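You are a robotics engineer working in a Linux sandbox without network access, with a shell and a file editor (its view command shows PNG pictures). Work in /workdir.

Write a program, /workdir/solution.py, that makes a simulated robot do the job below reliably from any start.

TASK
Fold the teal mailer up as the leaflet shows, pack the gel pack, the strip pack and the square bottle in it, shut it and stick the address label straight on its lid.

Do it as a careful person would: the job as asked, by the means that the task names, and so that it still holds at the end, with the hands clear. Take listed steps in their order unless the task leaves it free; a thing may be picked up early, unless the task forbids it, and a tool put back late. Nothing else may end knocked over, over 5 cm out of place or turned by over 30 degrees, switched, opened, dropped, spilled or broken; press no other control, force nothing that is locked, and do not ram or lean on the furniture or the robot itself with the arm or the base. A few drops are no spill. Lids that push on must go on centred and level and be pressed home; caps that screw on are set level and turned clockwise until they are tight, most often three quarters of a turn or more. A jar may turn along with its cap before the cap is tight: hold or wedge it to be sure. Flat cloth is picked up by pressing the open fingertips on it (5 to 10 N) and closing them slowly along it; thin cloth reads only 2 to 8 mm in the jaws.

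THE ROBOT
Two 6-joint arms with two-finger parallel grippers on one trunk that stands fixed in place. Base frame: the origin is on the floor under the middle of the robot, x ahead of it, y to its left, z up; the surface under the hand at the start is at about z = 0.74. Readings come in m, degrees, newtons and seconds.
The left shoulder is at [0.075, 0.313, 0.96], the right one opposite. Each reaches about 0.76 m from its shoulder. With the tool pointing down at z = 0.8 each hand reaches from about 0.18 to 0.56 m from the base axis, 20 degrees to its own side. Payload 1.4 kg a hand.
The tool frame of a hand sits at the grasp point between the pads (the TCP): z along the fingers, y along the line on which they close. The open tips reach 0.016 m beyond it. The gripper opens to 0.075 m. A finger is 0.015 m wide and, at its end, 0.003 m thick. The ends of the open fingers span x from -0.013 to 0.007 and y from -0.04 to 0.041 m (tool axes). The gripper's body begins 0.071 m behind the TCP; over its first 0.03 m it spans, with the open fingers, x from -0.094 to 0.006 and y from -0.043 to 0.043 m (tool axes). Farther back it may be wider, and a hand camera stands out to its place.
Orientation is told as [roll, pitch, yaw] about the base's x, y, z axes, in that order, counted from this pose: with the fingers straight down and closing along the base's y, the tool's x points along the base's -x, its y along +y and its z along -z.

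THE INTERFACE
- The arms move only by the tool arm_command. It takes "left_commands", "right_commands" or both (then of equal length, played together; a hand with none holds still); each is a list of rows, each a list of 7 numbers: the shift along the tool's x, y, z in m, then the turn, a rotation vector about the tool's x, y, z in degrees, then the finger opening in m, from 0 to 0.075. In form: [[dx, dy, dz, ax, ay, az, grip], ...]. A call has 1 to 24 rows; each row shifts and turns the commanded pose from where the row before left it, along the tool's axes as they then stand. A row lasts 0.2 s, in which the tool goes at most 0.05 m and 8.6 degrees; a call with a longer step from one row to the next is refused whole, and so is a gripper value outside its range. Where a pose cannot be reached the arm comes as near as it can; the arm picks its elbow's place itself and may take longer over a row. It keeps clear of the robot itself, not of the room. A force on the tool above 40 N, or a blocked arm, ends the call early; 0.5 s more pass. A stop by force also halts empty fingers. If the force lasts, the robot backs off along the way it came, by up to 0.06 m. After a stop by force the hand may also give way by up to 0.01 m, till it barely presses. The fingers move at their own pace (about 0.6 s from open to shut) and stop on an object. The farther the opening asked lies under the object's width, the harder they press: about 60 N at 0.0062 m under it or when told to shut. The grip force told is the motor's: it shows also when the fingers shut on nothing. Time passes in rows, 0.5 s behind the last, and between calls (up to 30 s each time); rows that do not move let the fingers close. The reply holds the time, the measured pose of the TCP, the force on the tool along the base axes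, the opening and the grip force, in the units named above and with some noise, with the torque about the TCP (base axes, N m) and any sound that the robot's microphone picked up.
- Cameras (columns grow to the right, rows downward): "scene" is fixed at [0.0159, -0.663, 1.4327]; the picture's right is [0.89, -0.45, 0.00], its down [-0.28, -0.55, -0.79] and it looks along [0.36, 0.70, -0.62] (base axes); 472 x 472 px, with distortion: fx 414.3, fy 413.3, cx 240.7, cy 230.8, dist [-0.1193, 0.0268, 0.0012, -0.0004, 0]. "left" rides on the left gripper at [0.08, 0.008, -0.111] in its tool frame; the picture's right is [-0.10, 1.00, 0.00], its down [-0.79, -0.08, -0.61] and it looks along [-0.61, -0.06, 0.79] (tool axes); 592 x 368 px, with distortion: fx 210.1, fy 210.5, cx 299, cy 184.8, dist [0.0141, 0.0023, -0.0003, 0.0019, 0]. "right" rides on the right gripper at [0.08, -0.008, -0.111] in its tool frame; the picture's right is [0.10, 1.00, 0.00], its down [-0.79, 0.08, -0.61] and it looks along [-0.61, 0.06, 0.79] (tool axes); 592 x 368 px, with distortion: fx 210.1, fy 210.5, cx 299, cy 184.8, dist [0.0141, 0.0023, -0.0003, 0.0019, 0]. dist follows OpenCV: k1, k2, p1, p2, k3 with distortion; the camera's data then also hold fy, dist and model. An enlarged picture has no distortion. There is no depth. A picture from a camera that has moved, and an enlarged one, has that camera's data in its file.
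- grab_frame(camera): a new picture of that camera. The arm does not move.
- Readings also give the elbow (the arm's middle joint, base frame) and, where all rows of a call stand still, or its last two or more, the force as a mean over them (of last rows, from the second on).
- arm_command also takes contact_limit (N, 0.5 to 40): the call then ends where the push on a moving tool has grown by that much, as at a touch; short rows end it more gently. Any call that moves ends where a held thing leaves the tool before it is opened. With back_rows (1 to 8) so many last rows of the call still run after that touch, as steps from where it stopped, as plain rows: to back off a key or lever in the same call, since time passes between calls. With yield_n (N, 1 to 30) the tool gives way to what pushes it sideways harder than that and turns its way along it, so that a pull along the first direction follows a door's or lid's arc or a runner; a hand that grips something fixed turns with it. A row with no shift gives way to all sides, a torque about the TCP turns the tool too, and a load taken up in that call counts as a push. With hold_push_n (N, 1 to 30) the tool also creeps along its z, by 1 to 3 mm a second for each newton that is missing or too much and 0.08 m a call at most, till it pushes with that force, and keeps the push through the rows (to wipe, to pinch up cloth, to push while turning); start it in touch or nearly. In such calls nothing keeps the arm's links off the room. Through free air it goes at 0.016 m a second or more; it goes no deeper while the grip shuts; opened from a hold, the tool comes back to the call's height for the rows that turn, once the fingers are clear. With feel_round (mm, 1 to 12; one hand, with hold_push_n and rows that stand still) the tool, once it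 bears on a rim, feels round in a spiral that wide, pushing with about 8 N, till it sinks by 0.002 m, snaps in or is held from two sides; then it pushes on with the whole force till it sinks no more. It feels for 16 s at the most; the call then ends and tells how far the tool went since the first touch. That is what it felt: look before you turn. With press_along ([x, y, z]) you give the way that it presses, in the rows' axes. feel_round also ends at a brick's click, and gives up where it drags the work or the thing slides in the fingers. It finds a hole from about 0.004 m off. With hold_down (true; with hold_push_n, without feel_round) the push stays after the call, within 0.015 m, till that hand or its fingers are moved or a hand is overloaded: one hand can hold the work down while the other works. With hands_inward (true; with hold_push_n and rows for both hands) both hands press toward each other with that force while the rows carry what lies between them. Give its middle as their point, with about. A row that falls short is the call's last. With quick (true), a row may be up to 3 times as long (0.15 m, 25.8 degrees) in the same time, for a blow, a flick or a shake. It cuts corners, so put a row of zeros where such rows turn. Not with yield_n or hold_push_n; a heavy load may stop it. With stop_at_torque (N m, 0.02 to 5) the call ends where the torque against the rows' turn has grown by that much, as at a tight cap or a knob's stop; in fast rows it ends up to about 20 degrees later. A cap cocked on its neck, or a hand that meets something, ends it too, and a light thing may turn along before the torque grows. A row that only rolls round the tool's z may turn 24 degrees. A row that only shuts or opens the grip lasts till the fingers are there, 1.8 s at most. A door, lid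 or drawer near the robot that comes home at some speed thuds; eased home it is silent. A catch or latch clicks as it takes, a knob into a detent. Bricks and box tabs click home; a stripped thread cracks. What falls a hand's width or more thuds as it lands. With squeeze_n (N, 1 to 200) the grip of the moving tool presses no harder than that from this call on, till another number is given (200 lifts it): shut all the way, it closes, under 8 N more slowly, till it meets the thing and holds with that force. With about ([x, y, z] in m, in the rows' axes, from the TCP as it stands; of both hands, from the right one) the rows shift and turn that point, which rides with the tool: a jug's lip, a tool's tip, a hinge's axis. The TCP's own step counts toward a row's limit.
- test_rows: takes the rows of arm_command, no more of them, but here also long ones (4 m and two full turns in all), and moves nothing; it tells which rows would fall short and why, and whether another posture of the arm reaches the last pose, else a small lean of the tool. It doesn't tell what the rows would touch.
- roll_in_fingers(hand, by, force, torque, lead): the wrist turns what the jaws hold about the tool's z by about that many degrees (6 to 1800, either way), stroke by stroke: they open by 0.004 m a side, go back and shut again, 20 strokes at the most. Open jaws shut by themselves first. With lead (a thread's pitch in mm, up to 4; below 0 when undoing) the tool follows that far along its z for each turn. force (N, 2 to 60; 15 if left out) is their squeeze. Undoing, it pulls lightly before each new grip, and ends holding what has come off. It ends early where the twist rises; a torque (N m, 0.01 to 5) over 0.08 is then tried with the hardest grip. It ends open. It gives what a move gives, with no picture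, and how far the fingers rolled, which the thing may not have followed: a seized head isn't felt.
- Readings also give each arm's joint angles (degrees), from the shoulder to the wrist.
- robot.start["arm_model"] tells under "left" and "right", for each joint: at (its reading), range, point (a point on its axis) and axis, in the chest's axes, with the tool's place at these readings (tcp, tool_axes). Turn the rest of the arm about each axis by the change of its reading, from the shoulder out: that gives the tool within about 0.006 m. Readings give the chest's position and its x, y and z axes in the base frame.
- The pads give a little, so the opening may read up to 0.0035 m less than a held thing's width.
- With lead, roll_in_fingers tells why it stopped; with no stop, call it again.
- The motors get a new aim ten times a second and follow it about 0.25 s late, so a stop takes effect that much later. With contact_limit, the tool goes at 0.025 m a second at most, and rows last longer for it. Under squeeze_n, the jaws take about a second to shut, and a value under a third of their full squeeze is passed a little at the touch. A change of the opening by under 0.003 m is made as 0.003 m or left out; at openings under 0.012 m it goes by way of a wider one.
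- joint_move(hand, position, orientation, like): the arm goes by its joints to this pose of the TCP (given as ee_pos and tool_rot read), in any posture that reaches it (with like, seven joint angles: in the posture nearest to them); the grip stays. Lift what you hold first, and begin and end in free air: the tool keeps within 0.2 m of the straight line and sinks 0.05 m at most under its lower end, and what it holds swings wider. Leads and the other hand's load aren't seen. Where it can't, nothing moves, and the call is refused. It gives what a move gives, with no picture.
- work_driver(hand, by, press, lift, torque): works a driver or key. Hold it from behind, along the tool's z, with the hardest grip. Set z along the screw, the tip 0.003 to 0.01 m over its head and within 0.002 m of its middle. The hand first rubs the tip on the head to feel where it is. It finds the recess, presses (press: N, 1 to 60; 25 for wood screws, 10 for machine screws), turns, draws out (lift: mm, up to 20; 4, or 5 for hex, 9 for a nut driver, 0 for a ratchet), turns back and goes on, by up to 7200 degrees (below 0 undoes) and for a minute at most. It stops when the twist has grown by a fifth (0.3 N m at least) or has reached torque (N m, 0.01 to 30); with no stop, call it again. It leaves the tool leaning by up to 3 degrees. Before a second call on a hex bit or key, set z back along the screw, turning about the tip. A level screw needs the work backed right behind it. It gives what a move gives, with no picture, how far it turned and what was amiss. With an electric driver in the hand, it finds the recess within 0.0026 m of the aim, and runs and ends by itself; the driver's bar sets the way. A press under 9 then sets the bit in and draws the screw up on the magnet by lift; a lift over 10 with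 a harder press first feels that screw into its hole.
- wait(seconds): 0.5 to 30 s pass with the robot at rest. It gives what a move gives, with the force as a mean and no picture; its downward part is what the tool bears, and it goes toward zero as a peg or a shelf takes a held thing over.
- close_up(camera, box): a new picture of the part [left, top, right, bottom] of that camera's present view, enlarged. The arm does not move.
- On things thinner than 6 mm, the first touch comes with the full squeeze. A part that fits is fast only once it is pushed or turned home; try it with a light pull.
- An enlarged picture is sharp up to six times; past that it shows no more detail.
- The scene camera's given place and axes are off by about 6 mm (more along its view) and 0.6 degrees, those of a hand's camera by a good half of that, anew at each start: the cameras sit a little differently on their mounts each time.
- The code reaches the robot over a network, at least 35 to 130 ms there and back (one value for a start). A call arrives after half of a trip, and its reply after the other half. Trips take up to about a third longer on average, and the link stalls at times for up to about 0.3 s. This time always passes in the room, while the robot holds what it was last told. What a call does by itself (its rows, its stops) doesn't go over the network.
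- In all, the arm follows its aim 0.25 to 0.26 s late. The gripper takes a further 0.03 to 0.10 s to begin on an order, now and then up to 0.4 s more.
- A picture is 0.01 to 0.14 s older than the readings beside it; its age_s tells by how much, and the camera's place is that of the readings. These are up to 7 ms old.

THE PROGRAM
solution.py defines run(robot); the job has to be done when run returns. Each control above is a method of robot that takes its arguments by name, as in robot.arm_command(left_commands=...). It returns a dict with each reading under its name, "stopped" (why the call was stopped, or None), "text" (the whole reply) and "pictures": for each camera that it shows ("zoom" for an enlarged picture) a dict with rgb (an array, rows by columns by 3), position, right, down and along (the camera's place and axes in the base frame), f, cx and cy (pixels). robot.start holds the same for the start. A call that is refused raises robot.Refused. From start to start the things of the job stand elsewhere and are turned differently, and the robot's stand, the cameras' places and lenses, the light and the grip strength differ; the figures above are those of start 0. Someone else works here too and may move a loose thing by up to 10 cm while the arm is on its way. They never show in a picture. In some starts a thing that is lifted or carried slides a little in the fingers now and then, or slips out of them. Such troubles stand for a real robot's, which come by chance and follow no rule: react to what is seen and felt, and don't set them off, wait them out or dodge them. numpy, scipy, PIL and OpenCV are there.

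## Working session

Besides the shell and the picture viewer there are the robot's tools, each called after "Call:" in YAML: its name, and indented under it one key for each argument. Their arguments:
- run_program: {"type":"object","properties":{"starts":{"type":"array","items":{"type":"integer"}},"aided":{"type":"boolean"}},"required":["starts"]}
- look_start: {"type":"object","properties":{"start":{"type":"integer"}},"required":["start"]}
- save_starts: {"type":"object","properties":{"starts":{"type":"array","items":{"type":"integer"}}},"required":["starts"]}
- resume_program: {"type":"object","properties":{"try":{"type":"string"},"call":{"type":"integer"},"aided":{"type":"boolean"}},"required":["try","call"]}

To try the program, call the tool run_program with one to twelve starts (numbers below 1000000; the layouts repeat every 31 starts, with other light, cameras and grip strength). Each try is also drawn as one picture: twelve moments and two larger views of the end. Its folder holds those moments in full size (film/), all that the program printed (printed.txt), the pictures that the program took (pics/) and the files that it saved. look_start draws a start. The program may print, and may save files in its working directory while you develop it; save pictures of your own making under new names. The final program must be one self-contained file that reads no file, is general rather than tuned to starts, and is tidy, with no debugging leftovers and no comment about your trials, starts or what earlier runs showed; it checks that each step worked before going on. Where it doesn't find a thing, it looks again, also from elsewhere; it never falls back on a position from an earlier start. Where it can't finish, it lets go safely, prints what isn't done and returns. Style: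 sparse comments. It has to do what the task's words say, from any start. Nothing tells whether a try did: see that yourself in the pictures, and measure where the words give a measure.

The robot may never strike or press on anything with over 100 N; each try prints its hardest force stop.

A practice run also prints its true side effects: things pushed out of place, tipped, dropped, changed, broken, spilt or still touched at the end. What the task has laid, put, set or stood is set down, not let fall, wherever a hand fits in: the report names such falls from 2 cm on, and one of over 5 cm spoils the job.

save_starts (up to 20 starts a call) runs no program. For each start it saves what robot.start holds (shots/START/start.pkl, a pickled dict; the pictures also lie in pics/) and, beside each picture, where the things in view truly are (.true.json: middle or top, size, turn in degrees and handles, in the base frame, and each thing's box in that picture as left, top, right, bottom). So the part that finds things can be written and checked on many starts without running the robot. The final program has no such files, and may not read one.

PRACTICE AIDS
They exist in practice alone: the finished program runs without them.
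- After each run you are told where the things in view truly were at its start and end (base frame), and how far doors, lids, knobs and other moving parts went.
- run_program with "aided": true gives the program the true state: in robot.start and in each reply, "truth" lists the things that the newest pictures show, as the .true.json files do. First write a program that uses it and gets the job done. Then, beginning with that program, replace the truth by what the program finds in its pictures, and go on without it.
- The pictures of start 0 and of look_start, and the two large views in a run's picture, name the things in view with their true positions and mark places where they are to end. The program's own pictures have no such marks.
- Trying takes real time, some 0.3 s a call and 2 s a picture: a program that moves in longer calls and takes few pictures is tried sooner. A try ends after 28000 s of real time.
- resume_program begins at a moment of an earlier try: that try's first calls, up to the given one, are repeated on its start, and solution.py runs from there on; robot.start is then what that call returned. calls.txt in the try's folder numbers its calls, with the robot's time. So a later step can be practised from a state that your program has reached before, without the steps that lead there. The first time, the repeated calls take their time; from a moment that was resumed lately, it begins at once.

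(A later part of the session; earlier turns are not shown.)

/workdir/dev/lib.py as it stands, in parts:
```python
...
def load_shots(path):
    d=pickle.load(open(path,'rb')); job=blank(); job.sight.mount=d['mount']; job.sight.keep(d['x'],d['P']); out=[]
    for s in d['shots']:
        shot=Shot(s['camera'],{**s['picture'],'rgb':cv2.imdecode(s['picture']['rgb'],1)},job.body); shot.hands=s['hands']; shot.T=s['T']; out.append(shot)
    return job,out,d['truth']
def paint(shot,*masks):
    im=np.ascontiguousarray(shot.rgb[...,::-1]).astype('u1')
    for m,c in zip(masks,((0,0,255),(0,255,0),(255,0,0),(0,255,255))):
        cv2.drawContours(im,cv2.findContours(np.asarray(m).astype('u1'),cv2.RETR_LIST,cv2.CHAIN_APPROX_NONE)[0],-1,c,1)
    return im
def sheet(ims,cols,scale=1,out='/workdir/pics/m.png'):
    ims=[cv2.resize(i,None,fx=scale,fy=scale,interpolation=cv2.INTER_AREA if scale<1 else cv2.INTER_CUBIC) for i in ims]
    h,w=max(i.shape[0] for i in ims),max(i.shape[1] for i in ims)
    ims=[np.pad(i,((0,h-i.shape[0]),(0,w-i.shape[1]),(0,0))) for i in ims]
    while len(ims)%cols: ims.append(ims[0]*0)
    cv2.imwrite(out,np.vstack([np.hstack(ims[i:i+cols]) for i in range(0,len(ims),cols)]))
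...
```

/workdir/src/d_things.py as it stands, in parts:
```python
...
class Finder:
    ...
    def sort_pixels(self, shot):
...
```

```bash
cd /workdir; cat src/a_geom.py src/c_room.py
```

```text
"""Folds the teal mailer, packs it, shuts it and labels it. Lengths in mm, angles in degrees."""
import itertools
import re
from contextlib import suppress

import cv2
import numpy as np
from scipy.optimize import least_squares
from scipy.spatial import ConvexHull, cKDTree
from scipy.spatial.transform import Rotation

X, Y, Z = np.eye(3)
DOWN = np.diag([-1.0, 1.0, -1.0])
TABLE = 740.0
SIGNS = {count: list(itertools.product((1, -1), repeat=count)) for count in (1, 2, 3)}


class Failure(Exception):
    pass


class NoRoom(Failure):
    pass


# ---------------------------------------------------------------- geometry

def vec(*a):
    return np.array(a, float)


def unit(v):
    v = np.asarray(v, float)
    return v / np.maximum(np.linalg.norm(v, axis=-1, keepdims=True), 1e-12)


def sin(a):
    return np.sin(np.radians(a))


def cos(a):
    return np.cos(np.radians(a))


def bearing(v):
    return float(np.degrees(np.arctan2(v[1], v[0])))


def wrap(a, period=360.0):
    return (a + period / 2) % period - period / 2


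def turn(rotvec):
    return cv2.Rodrigues(np.radians(np.asarray(rotvec, float)))[0]


def rotvec(R):
    return Rotation.from_matrix(R[:3, :3]).as_rotvec(degrees=True)


def pose(p=(0, 0, 0), R=None):
    T = np.eye(4)
    T[:3, 3] = p
    if R is not None:
        T[:3, :3] = R[:3, :3]
    return T


def inv(T):
    return pose(-T[:3, :3].T @ T[:3, 3], T[:3, :3].T)


def apply(T, points):
    return np.asarray(points, float) @ T[:3, :3].T + T[:3, 3]


def about(point, rv):
    R = turn(rv)
    return pose(point - R @ point, R)


def flat(x, y, yaw, z=TABLE):
    return pose((x, y, z), turn(Z * yaw))


def shifted(T, d):
    return pose(T[:3, 3] + d, T)


def blend(A, B, t):
    return pose(A[:3, 3] + t * (B[:3, 3] - A[:3, 3]), A[:3, :3] @ turn(t * rotvec(inv(A) @ B)))


def panel_points(outline, step=6.0):
    rim = [a + t * (b - a) for a, b in zip(outline, np.roll(outline, -1, 0))
           for t in np.arange(0, 1, step / np.linalg.norm(b - a))]
    low, high = outline.min(0), outline.max(0)
    inside = [(x, y, HALF) for x in np.arange(low[0] + 4, high[0], 9) for y in np.arange(low[1] + 4, high[1], 9)
              if cv2.pointPolygonTest(outline[:, :2].astype('f4'), (x, y), False) > 0]
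    return np.array(rim + inside)


POINTS = {name: panel_points(panel[3]) for name, panel in PANELS.items()}


# ---------------------------------------------------------------- room for the hands

NOTHING = np.zeros((0, 3))


def block(xs, ys, zs):
    return np.array([(x, y, z) for x in xs for y in ys for z in zs], float)


def solid(T, size, step=10.0):
    """Points that fill a cuboid."""
    return apply(T, block(*(np.linspace(-s / 2, s / 2, int(s / step) + 2) for s in size)))


CASING = [block((-94, 6), (-48, 48), (-117, -80)), block((-76, -12), (-32, 32), (-215, -117)),
          block((66, 100), (-22, 22), (-150, -115)), block((-20, 70), (-8, 8), (-140, -120))]
FINGER_CUTS = [block((x, 6), (0, t), (z,)) for z, x, t in ((0, -6, 3), (-22, -24, 8), (-45, -48, 18), (-62, -92, 27),
                                                           (-80, -94, 28))]
FINGER = [np.vstack(pair) for pair in zip(FINGER_CUTS, FINGER_CUTS[1:])]
CASING_FACES, FINGER_FACES = ([np.unique(ConvexHull(part).equations.round(6), axis=0) for part in parts]
                              for parts in (CASING, FINGER))
CASING_POINTS = np.unique(np.vstack([(p[:, None] + p).reshape(-1, 3) / 2 for p in CASING]), axis=0)
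BULK, BULK_RADII = np.array([(87, -8, -136), (-44, -6, -195), (-37, -2, -59)]), vec(31, 52, 88)


def fingers(width):
    return [(part + Y * width / 2) * (1, s, 1) for s in (1, -1) for part in FINGER]


def hand_points(T, width):
    return apply(T, np.vstack([CASING_POINTS] + fingers(width)))


def outside(faces, p):
    return min((p @ H[:, :3].T + H[:, 3]).max(1).min() for H in faces) if len(p) else 50.0


def hand_gaps(T, width, points):
    """How far the nearest of the points lies from the gripper's casing and from its fingers."""
    p = apply(inv(T), points)
    p = p[(abs(p - (0, 0, -105)) < (130, 90, 140)).all(1)]
    near = p[(p[:, 2] > -100) & (p[:, 0] < 30)]
    return (outside(CASING_FACES, p[p[:, 2] < -50]),
            outside(FINGER_FACES, np.c_[near[:, 0], abs(near[:, 1]) - width / 2, near[:, 2]]))


def link_points(side, T):
    """Points along the middle of the wrist's motor, the wrist and the forearm."""
    q = inverse(side, T)[0]
    out, wrist = vec(cos(q[0]), sin(q[0]), 0), apply(T, WRIST - TIP)
    pitch = q[1] + q[2] + q[3] - 180
    knuckle = wrist + DROP * (out * sin(pitch) + Z * cos(pitch))
    elbow = vec(60, 300 * side, 960) + out * (20 + UPPER * sin(q[1])) + Z * UPPER * cos(q[1])
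    motor = wrist + 65 * (out * cos(pitch) - Z * sin(pitch))
    return np.vstack([np.linspace(motor, wrist, 3), (wrist + knuckle) / 2, np.linspace(knuckle, elbow, 8)])


class Posture:
    """An arm as an obstacle."""

    def __init__(self, side, T, width):
        self.T, self.width, self.points, self.links = T, width, hand_points(T, width), link_points(side, T)

    def gap(self, other):
        gaps = [np.linalg.norm(self.links[:, None] - other.links, axis=2).min() - 100]
        for a, b in ((self, other), (other, self)):
            gaps += [*hand_gaps(a.T, a.width, b.points), np.linalg.norm(a.points[:, None] - b.links, axis=2).min() - 52]
        return min(gaps)

    def link_gap(self, points):
        return np.linalg.norm(self.links[:7, None] - points[::3], axis=2).min(initial=90) - 40

    def table_gap(self):
        z = self.points[:, 2] - TABLE
        upper = apply(inv(self.T), self.points)[:, 2] < -30
        return min(z[upper].min(), self.links[:, 2].min() - TABLE - 45)

    def trunk_gap(self):
        x, y, z = apply(self.T, BULK).T
        gaps = [np.linalg.norm(np.maximum(v, 0), axis=0) + np.minimum(v.max(0), 0)
                for v in (np.array([x - 150, z - 845]), np.array([x - 100, abs(abs(y) - 300) - 40, z - 962]))]
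        return (np.minimum(*gaps) - BULK_RADII).min()


def search(misses, usual, spread, tries=24):
    """The values within the spread that miss least, with a slight liking for the usual ones."""
    usual, spread = np.array(usual, float), np.array(spread, float)

    def residuals(u):
        return np.r_[misses(usual + u * spread), 0.25 * u]

    def cost(u):
        return np.square(residuals(u)).sum()

    best = np.zeros(len(usual))
    if cost(best) > 0.02:
        best = least_squares(residuals, best, jac=lambda u: slopes(residuals, u), bounds=(-1, 1), max_nfev=10,
                             ftol=0.02).x
    if cost(best) > 1:
        guess = min(np.random.default_rng(0).uniform(-0.8, 0.8, (tries, len(usual))), key=cost)
        best = min(best, least_squares(residuals, guess, jac=lambda u: slopes(residuals, u), bounds=(-1, 1),
                                       max_nfev=10, ftol=0.02).x, key=cost)
    return usual + best * spread


def slopes(function, x, step=0.03):
    here = function(x)
    return np.array([function(x + d) - here for d in np.eye(len(x)) * step]).T / step
```

```bash
cd /workdir; for s in 17 21 22 26 28 13 16 15 24 25 19; do echo "=== $s"; sed -n '/plan filling/,/state_fill\|saved fill/p' runs/094_start$s/log.txt | grep -v "look \|File\|~~\|self\.\|step()\|raise\|Traceback" | cut -c1-210 | head -36; done | head -230
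```

```text
=== 17
[362] plan filling [385.  10. -50.] [ 24.  36. 106.  11.  50.  50.] 0.0 
[374] SAVED tray
[374] plan packing [180.  -4.] [ 12.  48. 131.  12.   7.  50.] 0.0 
[376] find gel pack 1.0 at [422. 514.   0.] off [15. -6.] -1.4
[379] picked gel pack 47.6 l at [-348.9  364.8    4.8] goal [-349.1  365.2    6.1] F [-0.1 -0.2  0.3] w 47.6
[388] in hand [0. 0. 0.] [-0.  1. -0.]
[390] down gel pack l at [-20.6  -5.6  10.5] goal [-21.4  -5.    9. ] F [-0.2  0.2 -2.7] w 47.9
[393] packed gel[-20.  -5.  11.]1 str[-469.  279.    8.]-12 squ[-235.  377.   15.]18
[394] plan packing [180.  -4.] [11. 48. 49. 13. 10. 50.] 0.0 
[396] find strip pack 0.84 at [282.  531.7   0. ] off [17.  -4.3] -1.4
[399] picked strip pack 35.3 l at [-468.4  282.7    6.4] goal [-467.5  283.7    6.1] F [ 0.3 -0.5 -2.9] w 35.3
[408] in hand [0.6 0.  0. ] [0.  3.6 0. ]
[410] down strip pack l at [-22.6  -4.6  26.2] goal [-24.4  -5.   26. ] F [-0.5  0.4 -4.2] w 35.0
[413] packed gel[-20.  -5.  11.]1 str[-21.  -6.  28.]1 squ[-235.  377.   15.]18
[414] plan packing [180.  43.] [  6.  33. 140.  11.  15.  50.] 0.0 
[416] find square bottle 0.91 at [512.2 423.7   0. ] off [16.2 -8.3] -2.0
[419] picked square bottle 29.7 l at [-223.1  386.9   15.8] goal [-222.7  385.6   17.1] F [ 0.2  0.1 -0.5] w 29.7
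[425]    ! arm_command  ["left hand out of reach, approached as far as the arm can: row 8 (row 8: the arm would meet the robot's body; short by 0.007 m and 0.0 degrees)"]
[426]    ! arm_command  ["left hand out of reach, approached as far as the arm can: row 1 (row 1: the arm would meet the robot's body; short by 0.01 m and 0.0 degrees)"]
[429] in hand [76.8 -0.   0. ] [ 0. 12.  0.]
[430]    ! arm_command  ["left hand out of reach, approached as far as the arm can: row 5 (row 5: the arm would meet the robot's body; short by 0.018 m and 0.0 degrees)"]
[435] down square bottle l at [-222.6  382.5   21.2] goal [-222.3  385.9   17.1] F [ 1.5  1.1 -4.4] w 29.7
[437] plan packing [180.  43.] [  6.  33. 140.  11.  15.  50.] 0.0 
[439] find square bottle 0.9 at [510.4 420.5   0. ] off [16.4 -9.5] -1.6
[442] picked square bottle 29.7 l at [-220.5  384.8   17.9] goal [-221.2  382.5   17.1] F [ 0.5  0.4 -1. ] w 29.7
[448]    ! arm_command  ["left hand out of reach, approached as far as the arm can: row 6 (row 6: the arm would meet the robot's body; short by 0.009 m and 0.0 degrees)"]
[451] in hand [76.4  0.   0. ] [ 0.  12.4 -0. ]
[452]    ! arm_command  ["left hand out of reach, approached as far as the arm can: row 5 (row 5: the arm would meet the robot's body; short by 0.025 m and 0.0 degrees)"]
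[457] down square bottle l at [-220.8  380.1   21.8] goal [-221.4  382.2   17.1] F [ 1.5  1.5 -4.1] w 29.7
[459] plan packing [180.  43.] [  6.  33. 140.  11.  15.  50.] 0.0 
[461] find square bottle 0.91 at [509.8 417.7   0. ] off [15.8 -9.3] -2.0
[464] picked square bottle 29.7 l at [-218.5  378.8   16. ] goal [-219.7  379.8   17.1] F [-0.5 -0.2  0.4] w 29.7
[470]    ! arm_command  ["left hand out of reach, approached as far as the arm can: row 6 (row 6: the arm would meet the robot's body; short by 0.01 m and 0.0 degrees)"]
[473] in hand [76.8  0.  -0. ] [-0. 12.  0.]
[474]    ! arm_command  ['left hand out of reach, approached as far as the arm can: row 5 (row 5: joint 6 at its end (1 is at the shoulder); short by 0.02 m and 0.0 degrees)']
[479] down square bottle l at [-219.7  376.6   18.5] goal [-219.9  379.5   17.1] F [ 0.7  0.7 -3.1] w 29.7
=== 21
[348] plan filling [385.  10. -50.] [ 25.  36. 106.  11.  50.  50.] 0.0 
[360] SAVED tray
[360] plan packing [180.  -4.] [  7.  48. 136.  12.   7.  50.] 0.0 
[362] find gel pack 0.98 at [483.  406.4   0. ] off [ 13.  -13.6] -1.2
[365] picked gel pack 47.8 l at [-235.2  329.2    4.4] goal [-234.3  328.8    6. ] F [-0.2  0.2 -0.3] w 47.8
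[374] in hand [-7.2 -0.   0. ] [-0.  -1.6  0. ]
[376] down gel pack l at [-26.8  -4.8   7.7] goal [-26.6  -5.    9. ] F [-0.4  0.1 -3. ] w 47.8
[379] packed gel[-18.  -5.  11.]-1 str[-421.  294.    8.]-42 squ[-332.  397.   15.]-11
[380] plan packing [ 0. -4.] [10. 48. 85. 13. 10. 50.] 0.0 
[382] find strip pack 1.0 at [331.6 510.6   0. ] off [ 21.6 -10.4] -2.0
[385] picked strip pack 35.2 l at [-423.6  289.4    5.8] goal [-424.   288.9    6. ] F [-0.3 -0.2 -1.4] w 35.2
[394] in hand [0.4 0.  0. ] [-0. -4. -0.]
[396] down strip pack l at [-24.5  -5.6  26.1] goal [-24.4  -5.   26. ] F [-0.5  0.1 -3.7] w 35.2
[399] packed gel[-18.  -5.  11.]-1 str[-25.  -3.  28.]0 squ[-332.  397.   15.]-11
[400] plan packing [180.  43.] [ 10.  33. 119.  11.  15.  50.] 0.0 
[402] find square bottle 0.93 at [472.4 514.9   0. ] off [ 26.4 -11.1] -2.0
[405] picked square bottle 29.7 l at [-332.3  406.2   17.8] goal [-332.1  405.    17. ] F [ 0.4  1.6 -2.3] w 29.7
[411]    ! arm_command  ["left hand out of reach, approached as far as the arm can: row 8 (row 8: the arm would meet the robot's body; short by 0.008 m and 0.0 degrees)"]
[415] in hand [72.8 -0.  -0. ] [ 0. 16. -0.]
[416]    ! arm_command  ["left hand out of reach, approached as far as the arm can: row 5 (row 5: the arm would meet the robot's body; short by 0.025 m and 0.0 degrees)"]
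[420] down square bottle l at [-330.4  411.6   27.3] goal [-332.   405.1   17. ] F [ 0.2  3.5 -8. ] w 29.3
[422] plan packing [180.  43.] [ 10.  33. 121.  11.  15.  50.] 0.0 
[424] find square bottle 0.93 at [477.7 517.8   0. ] off [ 25.7 -11.2] -2.0
[427] picked square bottle 29.7 l at [-330.8  413.    17.8] goal [-330.8  411.    17. ] F [ 0.4  1.4 -2.1] w 29.7
[433]    ! arm_command  ["left hand out of reach, approached as far as the arm can: row 8 (row 8: the arm would meet the robot's body; short by 0.007 m and 0.0 degrees)"]
[437] in hand [72.8  0.   0. ] [-0. 16. -0.]
[438]    ! arm_command  ["left hand out of reach, approached as far as the arm can: row 5 (row 5: the arm would meet the robot's body; short by 0.025 m and 0.0 degrees)"]
[442] down square bottle l at [-330.4  410.6   18.2] goal [-330.9  411.    17. ] F [ 0.4  2.5 -5.2] w 29.7
[444] plan packing [180.  43.] [ 10.  33. 126.  11.  15.  50.] 0.0 
[446] find square bottle 0.94 at [476.5 517.5   0. ] off [ 25.5 -10.5] -2.0
[449] picked square bottle 29.7 l at [-331.4  408.4   16.1] goal [-331.3  409.9   17. ] F [ 0.1  0.9 -1.8] w 29.7
[455]    ! arm_command  ["left hand out of reach, approached as far as the arm can: row 7 (row 7: the arm would meet the robot's body; short by 0.009 m and 0.0 degrees)"]
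[459] in hand [68.8  0.   0. ] [-0. 20.  0.]
[460]    ! arm_command  ["left hand out of reach, approached as far as the arm can: row 4 (row 4: the arm would meet the robot's body; short by 0.016 m and 0.0 degrees)"]
[464] down square bottle l at [-331.   411.7   19.2] goal [-330.5  410.4   17. ] F [ 0.2  2.3 -5.3] w 29.7
[466] plan packing [180.  43.] [ 10.  33. 123.  11.  15.  50.] 0.0 
=== 22
[358] plan filling [385.  10. -50.] [ 24.  36. 106.  11.  50.  50.] 0.0 
[370] SAVED tray
[370] plan packing [ 0. -4.] [  8.  48. 130.  12.   7.  50.] 0.0 
[372] find gel pack 1.0 at [507.6 396.    0. ] off [-10.4  15. ] 0.6
[375] picked gel pack 47.5 l at [-206.9  346.     5.6] goal [-206.3  347.2    6. ] F [-0.3 -0.  -1.9] w 47.5
[384] in hand [0. 0. 0.] [0. 5. 0.]
[386] down gel pack l at [-22.4  -5.3  11.1] goal [-21.4  -5.    9. ] F [-0.2 -0.1 -1.9] w 47.9
[389] packed gel[-21.  -3.  11.]0 squ[-324.  270.   15.]19
[390] plan packing [ 0. -4.] [  8.  48. 137.  13.  10.  50.] 0.0 
[392] find strip pack 1.0 at [449.6 515.4   0. ] off [-12.4  14.4] 1.0
[395] picked strip pack 35.3 l at [-342.9  386.     4.2] goal [-342.8  387.7    6. ] F [-0.2 -0.1 -0.4] w 35.3
[404] in hand [ 1. -0.  0.] [-0.  -3.4 -0. ]
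[406] down strip pack l at [-24.3  -4.6  26.1] goal [-24.4  -5.   26. ] F [-0.4  0.2 -3.5] w 35.0
[409] packed gel[-21.  -3.  11.]0 str[-24.  -5.  28.]0 squ[-324.  270.   15.]19
[410] plan packing [ 0. 43.] [16. 33. 19. 11. 15. 50.] 0.01 
[412] find square bottle 0.95 at [370.9 425.2   0. ] off [-8.1 10.2] 2.0
[415] picked square bottle 29.7 l at [-320.8  272.2   16.6] goal [-320.5  270.8   17. ] F [ 1.1  0.8 -2.1] w 29.7
[421]    ! arm_command  ["left hand out of reach, approached as far as the arm can: row 8 (row 8: the arm would meet the robot's body; short by 0.006 m and 0.0 degrees)"]
[425] in hand [-64.   0.   0.] [  0.  -15.2   0. ]
[426]    ! arm_command  ["left hand out of reach, approached as far as the arm can: row 5 (row 5: the arm would meet the robot's body; short by 0.03 m and 0.0 degrees)"]
<run_path>.Failure: the left hand cannot reach far enough

[431] down square bottle l at [-321.4  267.2   16.4] goal [-320.4  270.8   17. ] F [ 1.1  0.8 -3. ] w 29.7
[439] real 1459.01 cpu 34.52
=== 26
[359] plan filling [402.   9. -53.] [ 27.  36. 106.  11.  50.  50.] 0.0 
[371] SAVED tray
[371] plan packing [180.  -4.] [  7.  48. 154.  12.   7.  50.] 0.0 
[373] find gel pack 1.0 at [509.6 378.    0. ] off [-6.4  4. ] 0.0
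[376] picked gel pack 47.9 l at [-221.1  309.8    7. ] goal [-221.1  308.8    6. ] F [-0.3  0.  -1. ] w 47.9
[385] in hand [0. 0. 0.] [ 0.  -2.6  0. ]
[387] down gel pack l at [-20.4  -5.3  10.1] goal [-21.4  -5.    9. ] F [-0.3 -0.2 -3.9] w 47.9
[390] packed gel[-18.  -2.  11.]0 str[-326.  377.    8.]-38 squ[-342.  234.   15.]-8
[391] plan packing [ 0. -4.] [ 12.  48. 160.  13.  10.  50.] 0.0 
[393] find strip pack 0.97 at [496.  496.4   0. ] off [-5.   6.4] 0.0
[396] picked strip pack 35.3 l at [-333.9  377.5    5.5] goal [-333.3  376.4    6. ] F [-0.2  0.3 -1.1] w 35.3
[405] in hand [0. 0. 0.] [ 0. -3.  0.]
[407] down strip pack l at [-24.7  -4.6  25.6] goal [-24.4  -5.   26. ] F [-0.2  0.1 -3.3] w 35.0
[410] packed gel[-18.  -2.  11.]0 str[-19.  -4.  28.]0 squ[-342.  234.   15.]-8
[411] plan packing [ 0. 37.] [ -6.  49. 145.   9.   5.  50.] 5.14 0l.reach[  4.  37.  94.  68.  33. 122.]=-6 1l.reach[ 10.  39. 105.  50.  35. 114.]=1 2l.reach[ 10.  34. 103.  57.  35. 114.]=1
<run_path>.NoRoom: the hands have no room

[417] real 1395.72 cpu 35.82
=== 28
[329] plan filling [438. -18. -56.] [  6.  36. 106.   9.  50.  50.] 1.42 
[341] SAVED tray
[341] plan packing [180.  -2.] [  6.  50. 189.   7.   6.  50.] 0.16 4l.casing:flap=7
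[343] find gel pack 0.96 at [518.3 426.9   0. ] off [0.3 5.9] 0.0
[346] picked gel pack 47.8 l at [-319.8  314.3    1.5] goal [-319.2  316.1    6. ] F [ 0.1 -0.1 -0.7] w 47.8
[355] in hand [3.6 0.  0. ] [0.  1.8 0. ]
[357] down gel pack l at [-20.9  -6.    5. ] goal [-19.5  -5.    9. ] F [-0.2  0.1 -2.1] w 47.8
[360] packed gel[-24.  -3.  11.]0 str[-404.  338.   29.]-4 squ[-420.  263.   15.]-4
[361] plan packing [ 0. -1.] [  6.  50. 190.   7.   9.  50.] 0.19 4l.casing:flap=7
[364] find strip pack 0.85 at [482.5 518.1   0. ] off [-2.5 11.1] 0.0
[368] picked strip pack 45.1 l at [-413.8  337.7    6.9] goal [-414.2  337.4    6. ] F [ 0.2  0.  -0.6] w 45.1
[369] plan packing [ 0. -1.] [  6.  50. 190.   7.  10.  50.] 0.19 4l.casing:flap=7
[371] find strip pack 0.86 at [488.1 517.3   0. ] off [-0.9 11.3] -1.6
[375] picked strip pack 42.7 l at [-409.7  342.2    5.1] goal [-410.4  341.6    6. ] F [ 0.   0.  -0.2] w 42.7
[376] plan packing [ 0. -1.] [  6.  50. 190.   7.  10.  50.] 0.19 4l.casing:flap=7
[378] find strip pack 0.83 at [493.5 514.9   0. ] off [ 1.5 10.9] -3.4
[382] picked strip pack 40.6 l at [-405.1  344.2    3.7] goal [-405.3  344.7    6. ] F [ 0.2  0.1 -0.5] w 40.6
[383] plan packing [ 0. -1.] [  6.  50. 190.   7.  10.  50.] 0.19 4l.casing:flap=7
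[385] find strip pack 0.82 at [494.  508.1   0. ] off [0.  6.1] -1.0
[388] picked strip pack 35.5 l at [-398.8  341.5    5.7] goal [-399.5  341.4    6. ] F [ 0.3 -0.1 -0.9] w 35.5
[398] in hand [-4.  0.  0.] [ 0. -4. -0.]
[400] down strip pack l at [-24.5  -5.7  25.8] goal [-22.1  -5.   26. ] F [-0.3 -0.  -1.1] w 35.3
[403] packed gel[-24.  -3.  11.]0 str[-27.  -5.  28.]0 squ[-420.  263.   15.]-4
[404] plan moving [ 0.  0. 10.] [ 25.  60. 168.  50.  50.  50.] 0.0 
[407] find square bottle 0.91 at [411.3 485.4   0. ] off [-2.7  7.4] 0.4
[410] picked square bottle 29.8 l at [-429.6  259.7   16. ] goal [-428.   260.2   17. ] F [ 0.1  0.  -1.2] w 29.8
[414] down square bottle l at [-415.5  275.3   15.7] goal [-415.5  278.    17. ] F [ 0.1 -0.1 -2.7] w 29.5
[416] plan packing [ 0. 38.] [  5.  46. 170.  11.   5.  50.] 0.03 
[418] find square bottle 0.92 at [431.7 482.3   0. ] off [-1.3  6.3] 0.4
[421] picked square bottle 30.0 l at [-418.5  277.5   18. ] goal [-418.   275.6   17. ] F [-0.5 -0.1 -0.8] w 30.0
[430] in hand [7. 0. 0.] [  0. -31.  -0.]
[432] down square bottle l at [47.9 11.1 21.7] goal [50.  12.1 20. ] F [ 0.8  1.  -3.4] w 29.8
[435] packed gel[-24.  -3.  11.]0 str[-27.  -5.  28.]0 squ[46.  4. 18.]-1
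[437] SAVED fill
[440] plan taking [-10. -30.] [ 67.  70. 172.  15.   4.  50.] 0.95 
[444] taken [0.431, -0.017, 0.741] -56.0 t0 tR=82 feR=90 iR=98 oR=90 beR=90 front=89 back=90 lid=1 | r at [ 95.2 -10.5  32.5] goal [95.  -9.9 33.5] F [ -0.2   0.3 -12.7] w 8.6
=== 13
[361] plan filling [403.   4. -53.] [ 26.  36. 106.  11.  50.  50.] 0.0 
[373] SAVED tray
[373] plan packing [180.  -4.] [ 17.  48. 145.  11.   7.  50.] 0.0 
[375] find gel pack 1.0 at [385.6 423.4   0. ] off [-9.4 11.4] 0.0
[378] picked gel pack 47.7 l at [-346.9  228.6    3.7] goal [-346.   230.1    6. ] F [-0.  -0.1 -0.1] w 47.7
[387] in hand [0.6 0.  0. ] [-0.   0.4 -0. ]
[389] down gel pack l at [-22.3  -5.5   8.1] goal [-21.4  -5.    9. ] F [-0.1 -0.4 -1.2] w 47.7
[392] packed gel[-21.  -4.  11.]1 str[-316.  366.    8.]-35 squ[-421.  296.   15.]-35
[393] plan packing [ 0. -4.] [ 12.  48. 163.  12.  10.  50.] 0.0 
[395] find strip pack 1.0 at [515. 472.   0.] off [-8. 14.] 0.4
[398] picked strip pack 35.2 l at [-322.7  366.     3.1] goal [-321.6  367.2    6. ] F [-0.1  0.1 -0.6] w 35.2
[407] in hand [0. 0. 0.] [-0.  -4.4  0. ]
[409] down strip pack l at [-24.8  -5.4  24.6] goal [-24.4  -5.   26. ] F [-0.2  0.1 -3.1] w 35.2
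[412] packed gel[-21.  -4.  11.]1 str[-24.  -5.  28.]0 squ[-421.  296.   15.]-35
[413] plan packing [180.  41.] [22. 37. 20. 12. 12. 50.] 0.0 
[415] find square bottle 0.99 at [394.6 515.    0. ] off [-10.4  11. ] 1.0
[418] picked square bottle 30.0 l at [-422.9  300.6   18. ] goal [-422.7  298.7   17. ] F [ 0.7  1.4 -2.5] w 30.0
[427] in hand [-1.6  0.   0. ] [0. 0. 0.]
[429] down square bottle l at [48.7 18.4 22.9] goal [50.  17.7 20. ] F [ 0.8  0.5 -3.3] w 29.6
[432] packed gel[-23.  -4.  11.]-1 str[-26.  -6.  28.]-2 squ[46. 10. 18.]-1
[434] SAVED fill
[437] plan taking [ -9. -27.] [ 65.  71. 153.  11.   2.  50.] 0.27 1r.finger:wR=2
[441] taken [0.405, -0.01, 0.741] -55.0 t0 tR=80 feR=90 iR=100 oR=90 beR=90 front=90 back=90 lid=2 iL=99 | r at [94.6 -9.9 33.1] goal [95.  -8.8 33.5] F [  0.1   1.1 -14.4] w 8.9
[452] SAVED square
[452] plan taking [-1. 55. 35.] [ 27. 179. 221.  17.  20.  50.] 0.0 
[455] plan combing [ -1. 162.  36.] [  6.  71. 200.  23.  12.  50.] 0.0 
[458] steer 12 0 [1.5 0.4 3.1] 2.96 [ 0.9 -0.2  0.8]
[459] steer 16 0 [-1.2 -1.9  2.5] 3.41 [ 0.6 -0.2  0.9]
[460] wing16 [0.382, -0.007, 0.741] -91.0 t0 wR=24 wL=2 tR=80 beR=90 oR=90 iR=99 tL=81 feR=90 | r at [113.3  56.4 106.6] goal [112.   55.8 109.1] F [-2.1 -2.6  0.8] w 23.7
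[461] steer 20 0 [0.3 4.  2.6] 2.8 [-0.2  0.2  0.4]
[462] steer 25 0 [0.9 1.3 1.5] 2.32 [-0.1  0.   0.5]
[463] steer 30 0 [1.3 1.8 1.4] 1.67 [-0.   0.2  0.6]
[464] wing30 [0.382, -0.007, 0.742] -91.0 t0 wR=98 wL=1 tR=80 lid=-1 beR=90 iR=99 oR=90 tL=81 feR=90 back=91 | r at [ 85.   47.2 107.8] goal [ 86.3  48.8 109.2] F [-2.5  0.2  0.7] w 49.6
[465] steer 40 0 [-1.5 -1.2  1.9] 1.7 [-0.2 -0.3  0.3]
[466] steer 50 0 [-2.8 -1.3  0.1] 2.27 [-1.  -0.6 -0.2]
[467] wing50 [0.383, -0.008, 0.742] -91.0 t0 wR=158 wL=1 tR=80 beR=90 iR=99 oR=90 tL=81 back=90 | r at [ 62.3  54.4 109. ] goal [ 59.5  51.9 109.1] F [-3.1  1.9 -0.6] w 27.0
=== 16
[357] plan filling [393.  10. -51.] [ 28.  36. 106.  11.  50.  50.] 0.0 
[369] SAVED tray
[369] plan packing [ 0. -4.] [ 22.  48. 139.  12.   7.  50.] 0.0 
[371] find gel pack 1.0 at [407.7 394.9   0. ] off [-15.3   5.9] -0.0
[374] picked gel pack 47.6 l at [-280.4  259.4    4.8] goal [-279.7  260.     6. ] F [-0.3  0.1 -1.6] w 47.6
[383] in hand [-1.  0.  0.] [ 0.  2. -0.]
[385] down gel pack l at [-22.  -6.   9.] goal [-21.4  -5.    9. ] F [-0.2 -0.3 -1.6] w 47.6
[388] packed gel[-21.  -3.  11.]-1 str[-300.  383.    8.]20 squ[-390.  321.   15.]20
[389] plan packing [180.  -4.] [  9.  48. 146.  13.  10.  50.] 0.0 
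[392] find strip pack 1.0 at [488.9 483.3   0. ] off [-13.1   6.3] -0.4
[395] picked strip pack 35.5 l at [-308.9  377.5    4.3] goal [-309.6  379.4    6. ] F [ 0.2  0.  -0.1] w 35.5
[404] in hand [2.6 0.  0. ] [-0.  4. -0.]
[406] down strip pack l at [-23.9  -4.8  25.2] goal [-23.8  -5.   26. ] F [-0.3  0.  -3.2] w 35.1
[409] packed gel[-21.  -3.  11.]-1 str[-24.  -4.  28.]-1 squ[-390.  321.   15.]20
[410] plan packing [180.  43.] [21. 33. 25. 11. 15. 50.] 0.0 
[412] find square bottle 0.9 at [379.9 511.6   0. ] off [-16.1   5.6] -1.0
[415] picked square bottle 29.6 l at [-394.   315.5   16.5] goal [-393.9  316.    17. ] F [ 0.9  0.8 -2.3] w 29.6
[421]    ! arm_command  ["left hand out of reach, approached as far as the arm can: row 8 (row 8: the arm would meet the robot's body; short by 0.005 m and 0.0 degrees)"]
[425] in hand [68.8 -0.   0. ] [-0. 20. -0.]
[426]    ! arm_command  ["left hand out of reach, approached as far as the arm can: row 5 (row 5: the arm would meet the robot's body; short by 0.019 m and 0.0 degrees)"]
[427] route left 3.87 [16. 71.  3. 50. 50. 50.] 14 0l.trunk=3 2l.trunk=6
[431] down square bottle l at [-391.7  317.8   16.2] goal [-390.5  319.8   17. ] F [ 0.4  0.2 -1.2] w 29.6
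[433] plan packing [180.  43.] [20. 33. 23. 11. 15. 50.] 0.0 
[435] find square bottle 0.92 at [379.7 509.    0. ] off [-15.3   5. ] 0.4
[438] picked square bottle 29.6 l at [-388.2  317.9   15.4] goal [-388.6  318.    17. ] F [ 0.1  0.1 -0.6] w 29.6
[444]    ! arm_command  ["left hand out of reach, approached as far as the arm can: row 8 (row 8: the arm would meet the robot's body; short by 0.004 m and 0.0 degrees)"]
[448] in hand [72.8 -0.   0. ] [ 0. 16. -0.]
[449]    ! arm_command  ["left hand out of reach, approached as far as the arm can: row 5 (row 5: the arm would meet the robot's body; short by 0.018 m and 0.0 degrees)"]
[450] route left 4.32 [16. 71.  2. 50. 50. 50.] 14 0l.trunk=2 2l.trunk=5
[454] down square bottle l at [-389.4  316.1   15.2] goal [-388.7  317.6   17. ] F [ 0.   0.1 -0.6] w 29.6
[456] plan packing [180.  43.] [20. 33. 22. 11. 15. 50.] 0.0 
[458] find square bottle 0.91 at [378.7 507.2   0. ] off [-15.3   4.2] -1.2
[461] picked square bottle 30.0 l at [-387.1  313.8   15.8] goal [-387.9  315.5   17. ] F [ 0.4  0.2 -1.1] w 30.0
[467]    ! arm_command  ["left hand out of reach, approached as far as the arm can: row 8 (row 8: the arm would meet the robot's body; short by 0.003 m and 0.0 degrees)"]
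[471] in hand [72.8  0.   0. ] [ 0. 16.  0.]
[472]    ! arm_command  ["left hand out of reach, approached as far as the arm can: row 5 (row 5: the arm would meet the robot's body; short by 0.017 m and 0.0 degrees)"]
=== 15
```

```bash
cd /workdir; cat src/d_things.py; cat dev/lib.py; ls runs/094_start17 | head -100 | tr '\n' ' '
```

```text
# ---------------------------------------------------------------- seeing the other things

GEL, STRIPS, BOTTLE, LABEL = 'gel pack', 'strip pack', 'square bottle', 'address label'
SIZES = {GEL: vec(90, 48, 17), STRIPS: vec(85, 36, 17), BOTTLE: vec(85, 30, 30), LABEL: vec(92, 92, 0)}
FEEDER_TOP = 75.0
FEEDER = block((-60, 60), (-22, 96), (-FEEDER_TOP, 0))
# What fills a thing's outline, and a colour that covers at least this share of a part of it.
LOOKS = {GEL: ('thing', 'blue', block((-45, 45), (-24, 24), (0,)), 0.35),
         STRIPS: ('thing', 'yellow', block((-42, 42), (-18, 18), (0,)), 0.12),
         BOTTLE: ('thing', 'blue', block((26, 42), (-10, 10), (0,)), 0.5),
         LABEL: ('white', 'dark', block((-50, 50), (54, 90), (0,)), 0.8)}


def corners_of(name, margin=0):
    x, y, z = SIZES[name]
    return block((-x / 2 - margin, x / 2 + margin), (-y / 2 - margin, y / 2 + margin), (0, z))


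def shape_of(name):
    """The corners of a thing's top and of all of it."""
    if name != BOTTLE:
        return corners_of(name)[1::2], corners_of(name)
    cap = np.array([(x, 12.5 * cos(a), 15 + 12.5 * sin(a)) for x in (29, 42.5) for a in range(0, 360, 45)])
    return (np.vstack([block((-41, 18), (-13, 13), (30,)), cap]), np.vstack([block((-42.5, 20), (-15, 15), (0, 30)), cap]))


def morph(mask, operation, size):
    return cv2.morphologyEx(mask.astype('u1'), operation, cv2.getStructuringElement(cv2.MORPH_ELLIPSE, (size, size))) > 0


def climb(score, count, steps=(4, 2, 1, 0.4)):
    """Offsets that raise the score as far as ever smaller steps can."""
    x = np.zeros(count)
    best = score(x)
    for step in steps:
        for _ in range(12):
            value, tried = max(((score(x + d), x + d) for d in np.vstack([np.eye(count), -np.eye(count)]) * step),
                               key=lambda pair: pair[0])
            if value <= best:
                break
            best, x = value, tried
    return x


class Finder:
    """Finds things by their colours, which are judged against the table's."""

    def __init__(self, sight):
        self.sight, self.tints, self.free = sight, {}, True

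    def sort_pixels(self, shot):
        shot.T = self.sight.camera_of(shot, self.sight.x)
        shot.masked = self.sight.hand_mask(shot, 9)
        rgb = cv2.blur(shot.rgb, (3, 3)) + 6
        uv = np.mgrid[4:rgb.shape[1]:8, 4:rgb.shape[0]:8].reshape(2, -1).T
        (x, y, _), (r, g, b) = shot.on_level(uv, TABLE).T, rgb[uv[:, 1], uv[:, 0]].T
        bare = (shot.rays(uv)[:, 2] < 0) & (abs(x - 500) < 150) & (abs(y) < 550) & (r > 1.1 * b) & (b > 0.55 * r) & (g > 80)
        if bare.sum() > 150 or shot.camera not in self.tints and bare.any():
            self.tints[shot.camera] = np.median(np.c_[r, g, b][bare], 0)
        r, g, b = cv2.split(np.log(rgb / self.tints.get(shot.camera, (190, 175, 150))).astype('f4'))
        table = (abs(b - r) < 0.11) & (abs(b - g) < 0.11) & (g > -0.8)
        teal = (g - r > 0.45) & (b - g < 0.38)
        shot.kinds = {'table': morph(table, cv2.MORPH_OPEN, 5), 'thing': morph(morph(~(table | teal), cv2.MORPH_CLOSE, 3), cv2.MORPH_OPEN, 5),
                      'blue': (b - g > 0.38) & (b - r > 0.55), 'yellow': g - b > 0.2, 'dark': (g < -0.7) & ~teal,
                      'white': morph(morph((b - r > 0.11) & (g - r < 0.3) & (g > -0.3), cv2.MORPH_OPEN, 3),
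                                     cv2.MORPH_CLOSE, 9)}
        shot.kinds.update({'not card': ~teal, 'not card or blue': ~teal & (b - r < 0.4)})

    def from_above(self, shots, height, *kinds):
        """For each kind of pixel, how much of it the pictures show at the cells of a level."""
        sums, total = np.zeros((len(kinds), *GRID.shape[:2]), 'f4'), 1e-12
        for shot in shots:
            uv, ray = shot.project(GRID + Z * height), shot.T[:3, 3] - GRID - Z * height
            weight = shot.within(uv) * (1 - sample(shot.masked, uv)) * ray[..., 2] ** 2 / (ray ** 2).sum(2) ** 2
            sums += [weight * sample(shot.kinds[kind].astype('f4'), uv) for kind in kinds]
            total = total + weight
        return sums / total

    def search(self, name, shots, allowed, known):
        """How well the thing shows at its best place among the allowed cells, and that place."""
        filling, colour, part, share = LOOKS[name]
        low = FEEDER_TOP if name == LABEL else 0
        filled, coloured = self.from_above(shots, low + 0.7 * SIZES[name][2], filling, colour)
        if name != LABEL:
            filled *= self.free
        for other, place in known.items():
            if other != name:
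                near = (abs(apply(inv(place), GRID)[..., :2]) < SIZES[other][:2] / 2 + 2).all(2)
                filled[near] = coloured[near] = 0

        def scores(yaw):
            inner, outer = ([corners_of(name, margin)] for margin in (6, 14))
            rim = stencil(outer, yaw)
            hole = stencil(inner, yaw)
            rim -= np.pad(hole, (len(rim) - len(hole)) // 2)
            return (allowed * mean_under(filled, stencil([corners_of(name, -3)], yaw)) * (1 - mean_under(filled, rim))
                    * np.minimum(1, mean_under(coloured, stencil([part], yaw)) / share))

        score, place = best_place(scores, 10)
        return score, shifted(place, Z * low)

    def cover(self, shots, values, points):
        """The sum of the values within the outline of these points, over all pictures."""
        total = 0
        for shot, value in zip(shots, values):
            mask, uv = np.zeros(value.shape, 'u1'), np.clip(shot.project(points), -2000, 2000)
            cv2.fillConvexPoly(mask, cv2.convexHull((uv * 16).astype('i4')), 1, shift=4)
            total += cv2.mean(value, mask)[0] * cv2.countNonZero(mask)
        return total

    def refine(self, name, shots, place, free=(0, 1, 5), kind=None):
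        """Moves the thing's outlines onto its pixels, by these of its shifts and turns."""
        values = [(2 * shot.kinds[kind or LOOKS[name][0]] - 1) * (1 - shot.masked) for shot in shots]

        def moved(offsets):
            x = np.zeros(6)
            x[list(free)] = offsets
            return place @ pose(x[:3], turn(x[3:]))

        def score(offsets):
            return sum(self.cover(shots, values, apply(moved(offsets), points)) for points in shape_of(name))

        place = moved(climb(score, len(free)))
        if name == LABEL:
            values = [(2 * (shot.kinds['dark'] | shot.kinds['white']) - 1) * (1 - shot.masked) for shot in shots]
            return max((place @ flat(0, 0, 90 * k, 0) for k in range(4)), key=lambda T: self.cover(shots, values, apply(T, FEEDER)))
        return place

    def free_table(self, shots):
        """The x of the table's near edge, and points along the other borders of its free part."""
        bare = morph(np.any([self.from_above([shot], 0, 'table')[0] > 0.9 for shot in shots], 0), cv2.MORPH_OPEN, 5)
        starts = GRID[(bare & (GRID[..., 0] > 160)).argmax(0), 0, 0]
        edge = np.median(starts[abs(abs(GRID[0, :, 1]) - 400) < 130])
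        card = apply(self.sight.place, np.vstack(list(POINTS.values())))
        covered = np.zeros(bare.shape, bool)
        covered[tuple(((card - GRID[0, 0])[:, :2] / CELL).astype(int).T)] = True
        _, parts = cv2.connectedComponents(morph(bare | covered, cv2.MORPH_CLOSE, 21).astype('u1'))
        free = parts == np.bincount(parts[covered]).argmax()
        self.free = morph(free, cv2.MORPH_DILATE, 5)
        return edge, GRID[morph(free, cv2.MORPH_DILATE, 3) & ~free & (GRID[..., 0] > edge + 30)][::3]


import glob,pickle,sys
exec(''.join(open(f).read() for f in sorted(glob.glob('/workdir/src/*.py'))))
np.set_printoptions(precision=1,suppress=True,linewidth=200)
def offline(path):
    d=pickle.load(open(path,'rb'));st=pickle.load(open('/workdir/shots/0/start.pkl','rb'))
    job=Job(type('R',(),dict(start=st)))
    vars(job).update({k: Pinch(*v[1:]) if isinstance(v, tuple) and v[:1] == ('Pinch',) else v for k, v in d['job'].items()}); vars(job.left).update(d['left']); vars(job.right).update(d['right'])
    job.sight.mount=d['mount'];job.sight.keep(d['x'],d['P']);return job
def log(*a): print(*[round(float(v),2) if isinstance(v,(float,np.floating)) else v for v in a])
def blank(x=450,y=0,yaw=-90,folds={}):
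    job=Job(type('R',(),dict(start=pickle.load(open('/workdir/shots/0/start.pkl','rb')))))
    job.sight.expect_place(flat(x,y,yaw),1)
    for k,v in folds.items(): job.sight.expect(k,v,1)
    for a in (job.left,job.right): a.restart(job.rest_pose(a));a.read=a.wanted;a.grip=0
    return job
def layout(k):
    """A dry job on a layout, from the truth."""
    T=pickle.load(open('/workdir/dev/layouts.pkl','rb'))[k]; m=T['teal mailer']
    job=blank(m['centre'][0]*1000,m['centre'][1]*1000,m['yaw'])
    job.edge=200 if k in (4,7,8,17,18,20,21) else 250 if k in (0,5,22,23,24,27) else 350 if k in (6,12,14,15,28,29,30) else 300
    for n in SIZES: job.note_thing(n,flat(T[n]['centre'][0]*1000,T[n]['centre'][1]*1000,T[n]['yaw'],TABLE+75*(n==LABEL)))
    job.things['border']=np.vstack([block((job.edge+460,),range(-250,250,12),(TABLE,)),block(range(job.edge+30,700,12),(590,),(TABLE,))])
    return job
def load_shots(path):
    d=pickle.load(open(path,'rb')); job=blank(); job.sight.mount=d['mount']; job.sight.keep(d['x'],d['P']); out=[]
    for s in d['shots']:
        shot=Shot(s['camera'],{**s['picture'],'rgb':cv2.imdecode(s['picture']['rgb'],1)},job.body); shot.hands=s['hands']; shot.T=s['T']; out.append(shot)
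    return job,out,d['truth']
def paint(shot,*masks):
    im=np.ascontiguousarray(shot.rgb[...,::-1]).astype('u1')
    for m,c in zip(masks,((0,0,255),(0,255,0),(255,0,0),(0,255,255))):
        cv2.drawContours(im,cv2.findContours(np.asarray(m).astype('u1'),cv2.RETR_LIST,cv2.CHAIN_APPROX_NONE)[0],-1,c,1)
    return im
def sheet(ims,cols,scale=1,out='/workdir/pics/m.png'):
    ims=[cv2.resize(i,None,fx=scale,fy=scale,interpolation=cv2.INTER_AREA if scale<1 else cv2.INTER_CUBIC) for i in ims]
    h,w=max(i.shape[0] for i in ims),max(i.shape[1] for i in ims)
    ims=[np.pad(i,((0,h-i.shape[0]),(0,w-i.shape[1]),(0,0))) for i in ims]
    while len(ims)%cols: ims.append(ims[0]*0)
    cv2.imwrite(out,np.vstack([np.hstack(ims[i:i+cols]) for i in range(0,len(ims),cols)]))
def off(*a): return ''
calls.txt film film.png log.txt pics printed.txt s128_over.jpg s157_held.jpg s165_over.jpg s232_under.jpg s248_rolled.jpg s273_taken.jpg s324_under.jpg s340_rolled.jpg shots_030_survey.pkl shots_191_ear.pkl shots_205_ear.pkl shots_293_ear.pkl shots_307_ear.pkl shots_388_over.pkl shots_393_inside.pkl shots_408_over.pkl shots_413_inside.pkl shots_429_over.pkl shots_451_over.pkl shots_473_over.pkl shots_495_over.pkl shots_517_over.pkl solution.py state_ears-1.pkl state_ears1.pkl state_fold_back.pkl state_fold_front.pkl state_fold_sides.pkl state_make_room.pkl state_right.pkl state_survey.pkl state_tray.pkl 
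```

```bash
cd /workdir; rm -f pics/m.png; cat > /tmp/v.py <<'E'
exec(open('/workdir/dev/lib.py').read())
ims=[]
for f in ['094_start17/shots_429_over','094_start22/shots_425_over','094_start13/shots_427_over','094_start28/shots_430_over']:
    job,shots,truth=load_shots(f'/workdir/runs/{f}.pkl'); s=shots[0]; T=s.T
    job.finder.sort_pixels(s)
    ims.append(paint(s,s.kinds['not card'],s.masked>0.5,s.kinds['blue']))
sheet(ims,2,1.3)
E
python3 /tmp/v.py; grep -h "in hand" runs/091_start*/log.txt | awk 'NR%3==0' | head -20
```

```text
[393] in hand [-7. -0.  0.] [-0.  4.  0.]
[548] in hand [2. 0. 0.] [-0. -1.  0.]
[507] in hand [-2.4  0.   0. ] [0.  0.4 0. ]
[602] in hand [-5.  0.  0.] [-0.  1.  0.]
[393] in hand [3. 0. 0.] [0. 0. 0.]
[421] in hand [0.4 0.  0. ] [0.  3.6 0. ]
[431] in hand [0.8 0.  0. ] [0. 0. 0.]
[596] in hand [0. 0. 0.] [0. 2. 0.]
[510] in hand [-6.4  0.   0. ] [-0.  4. -0.]
[392] in hand [ 0.6 -0.   0. ] [0. 0. 0.]
[449] in hand [0.4 0.  0. ] [ 0. -1.  0.]
```

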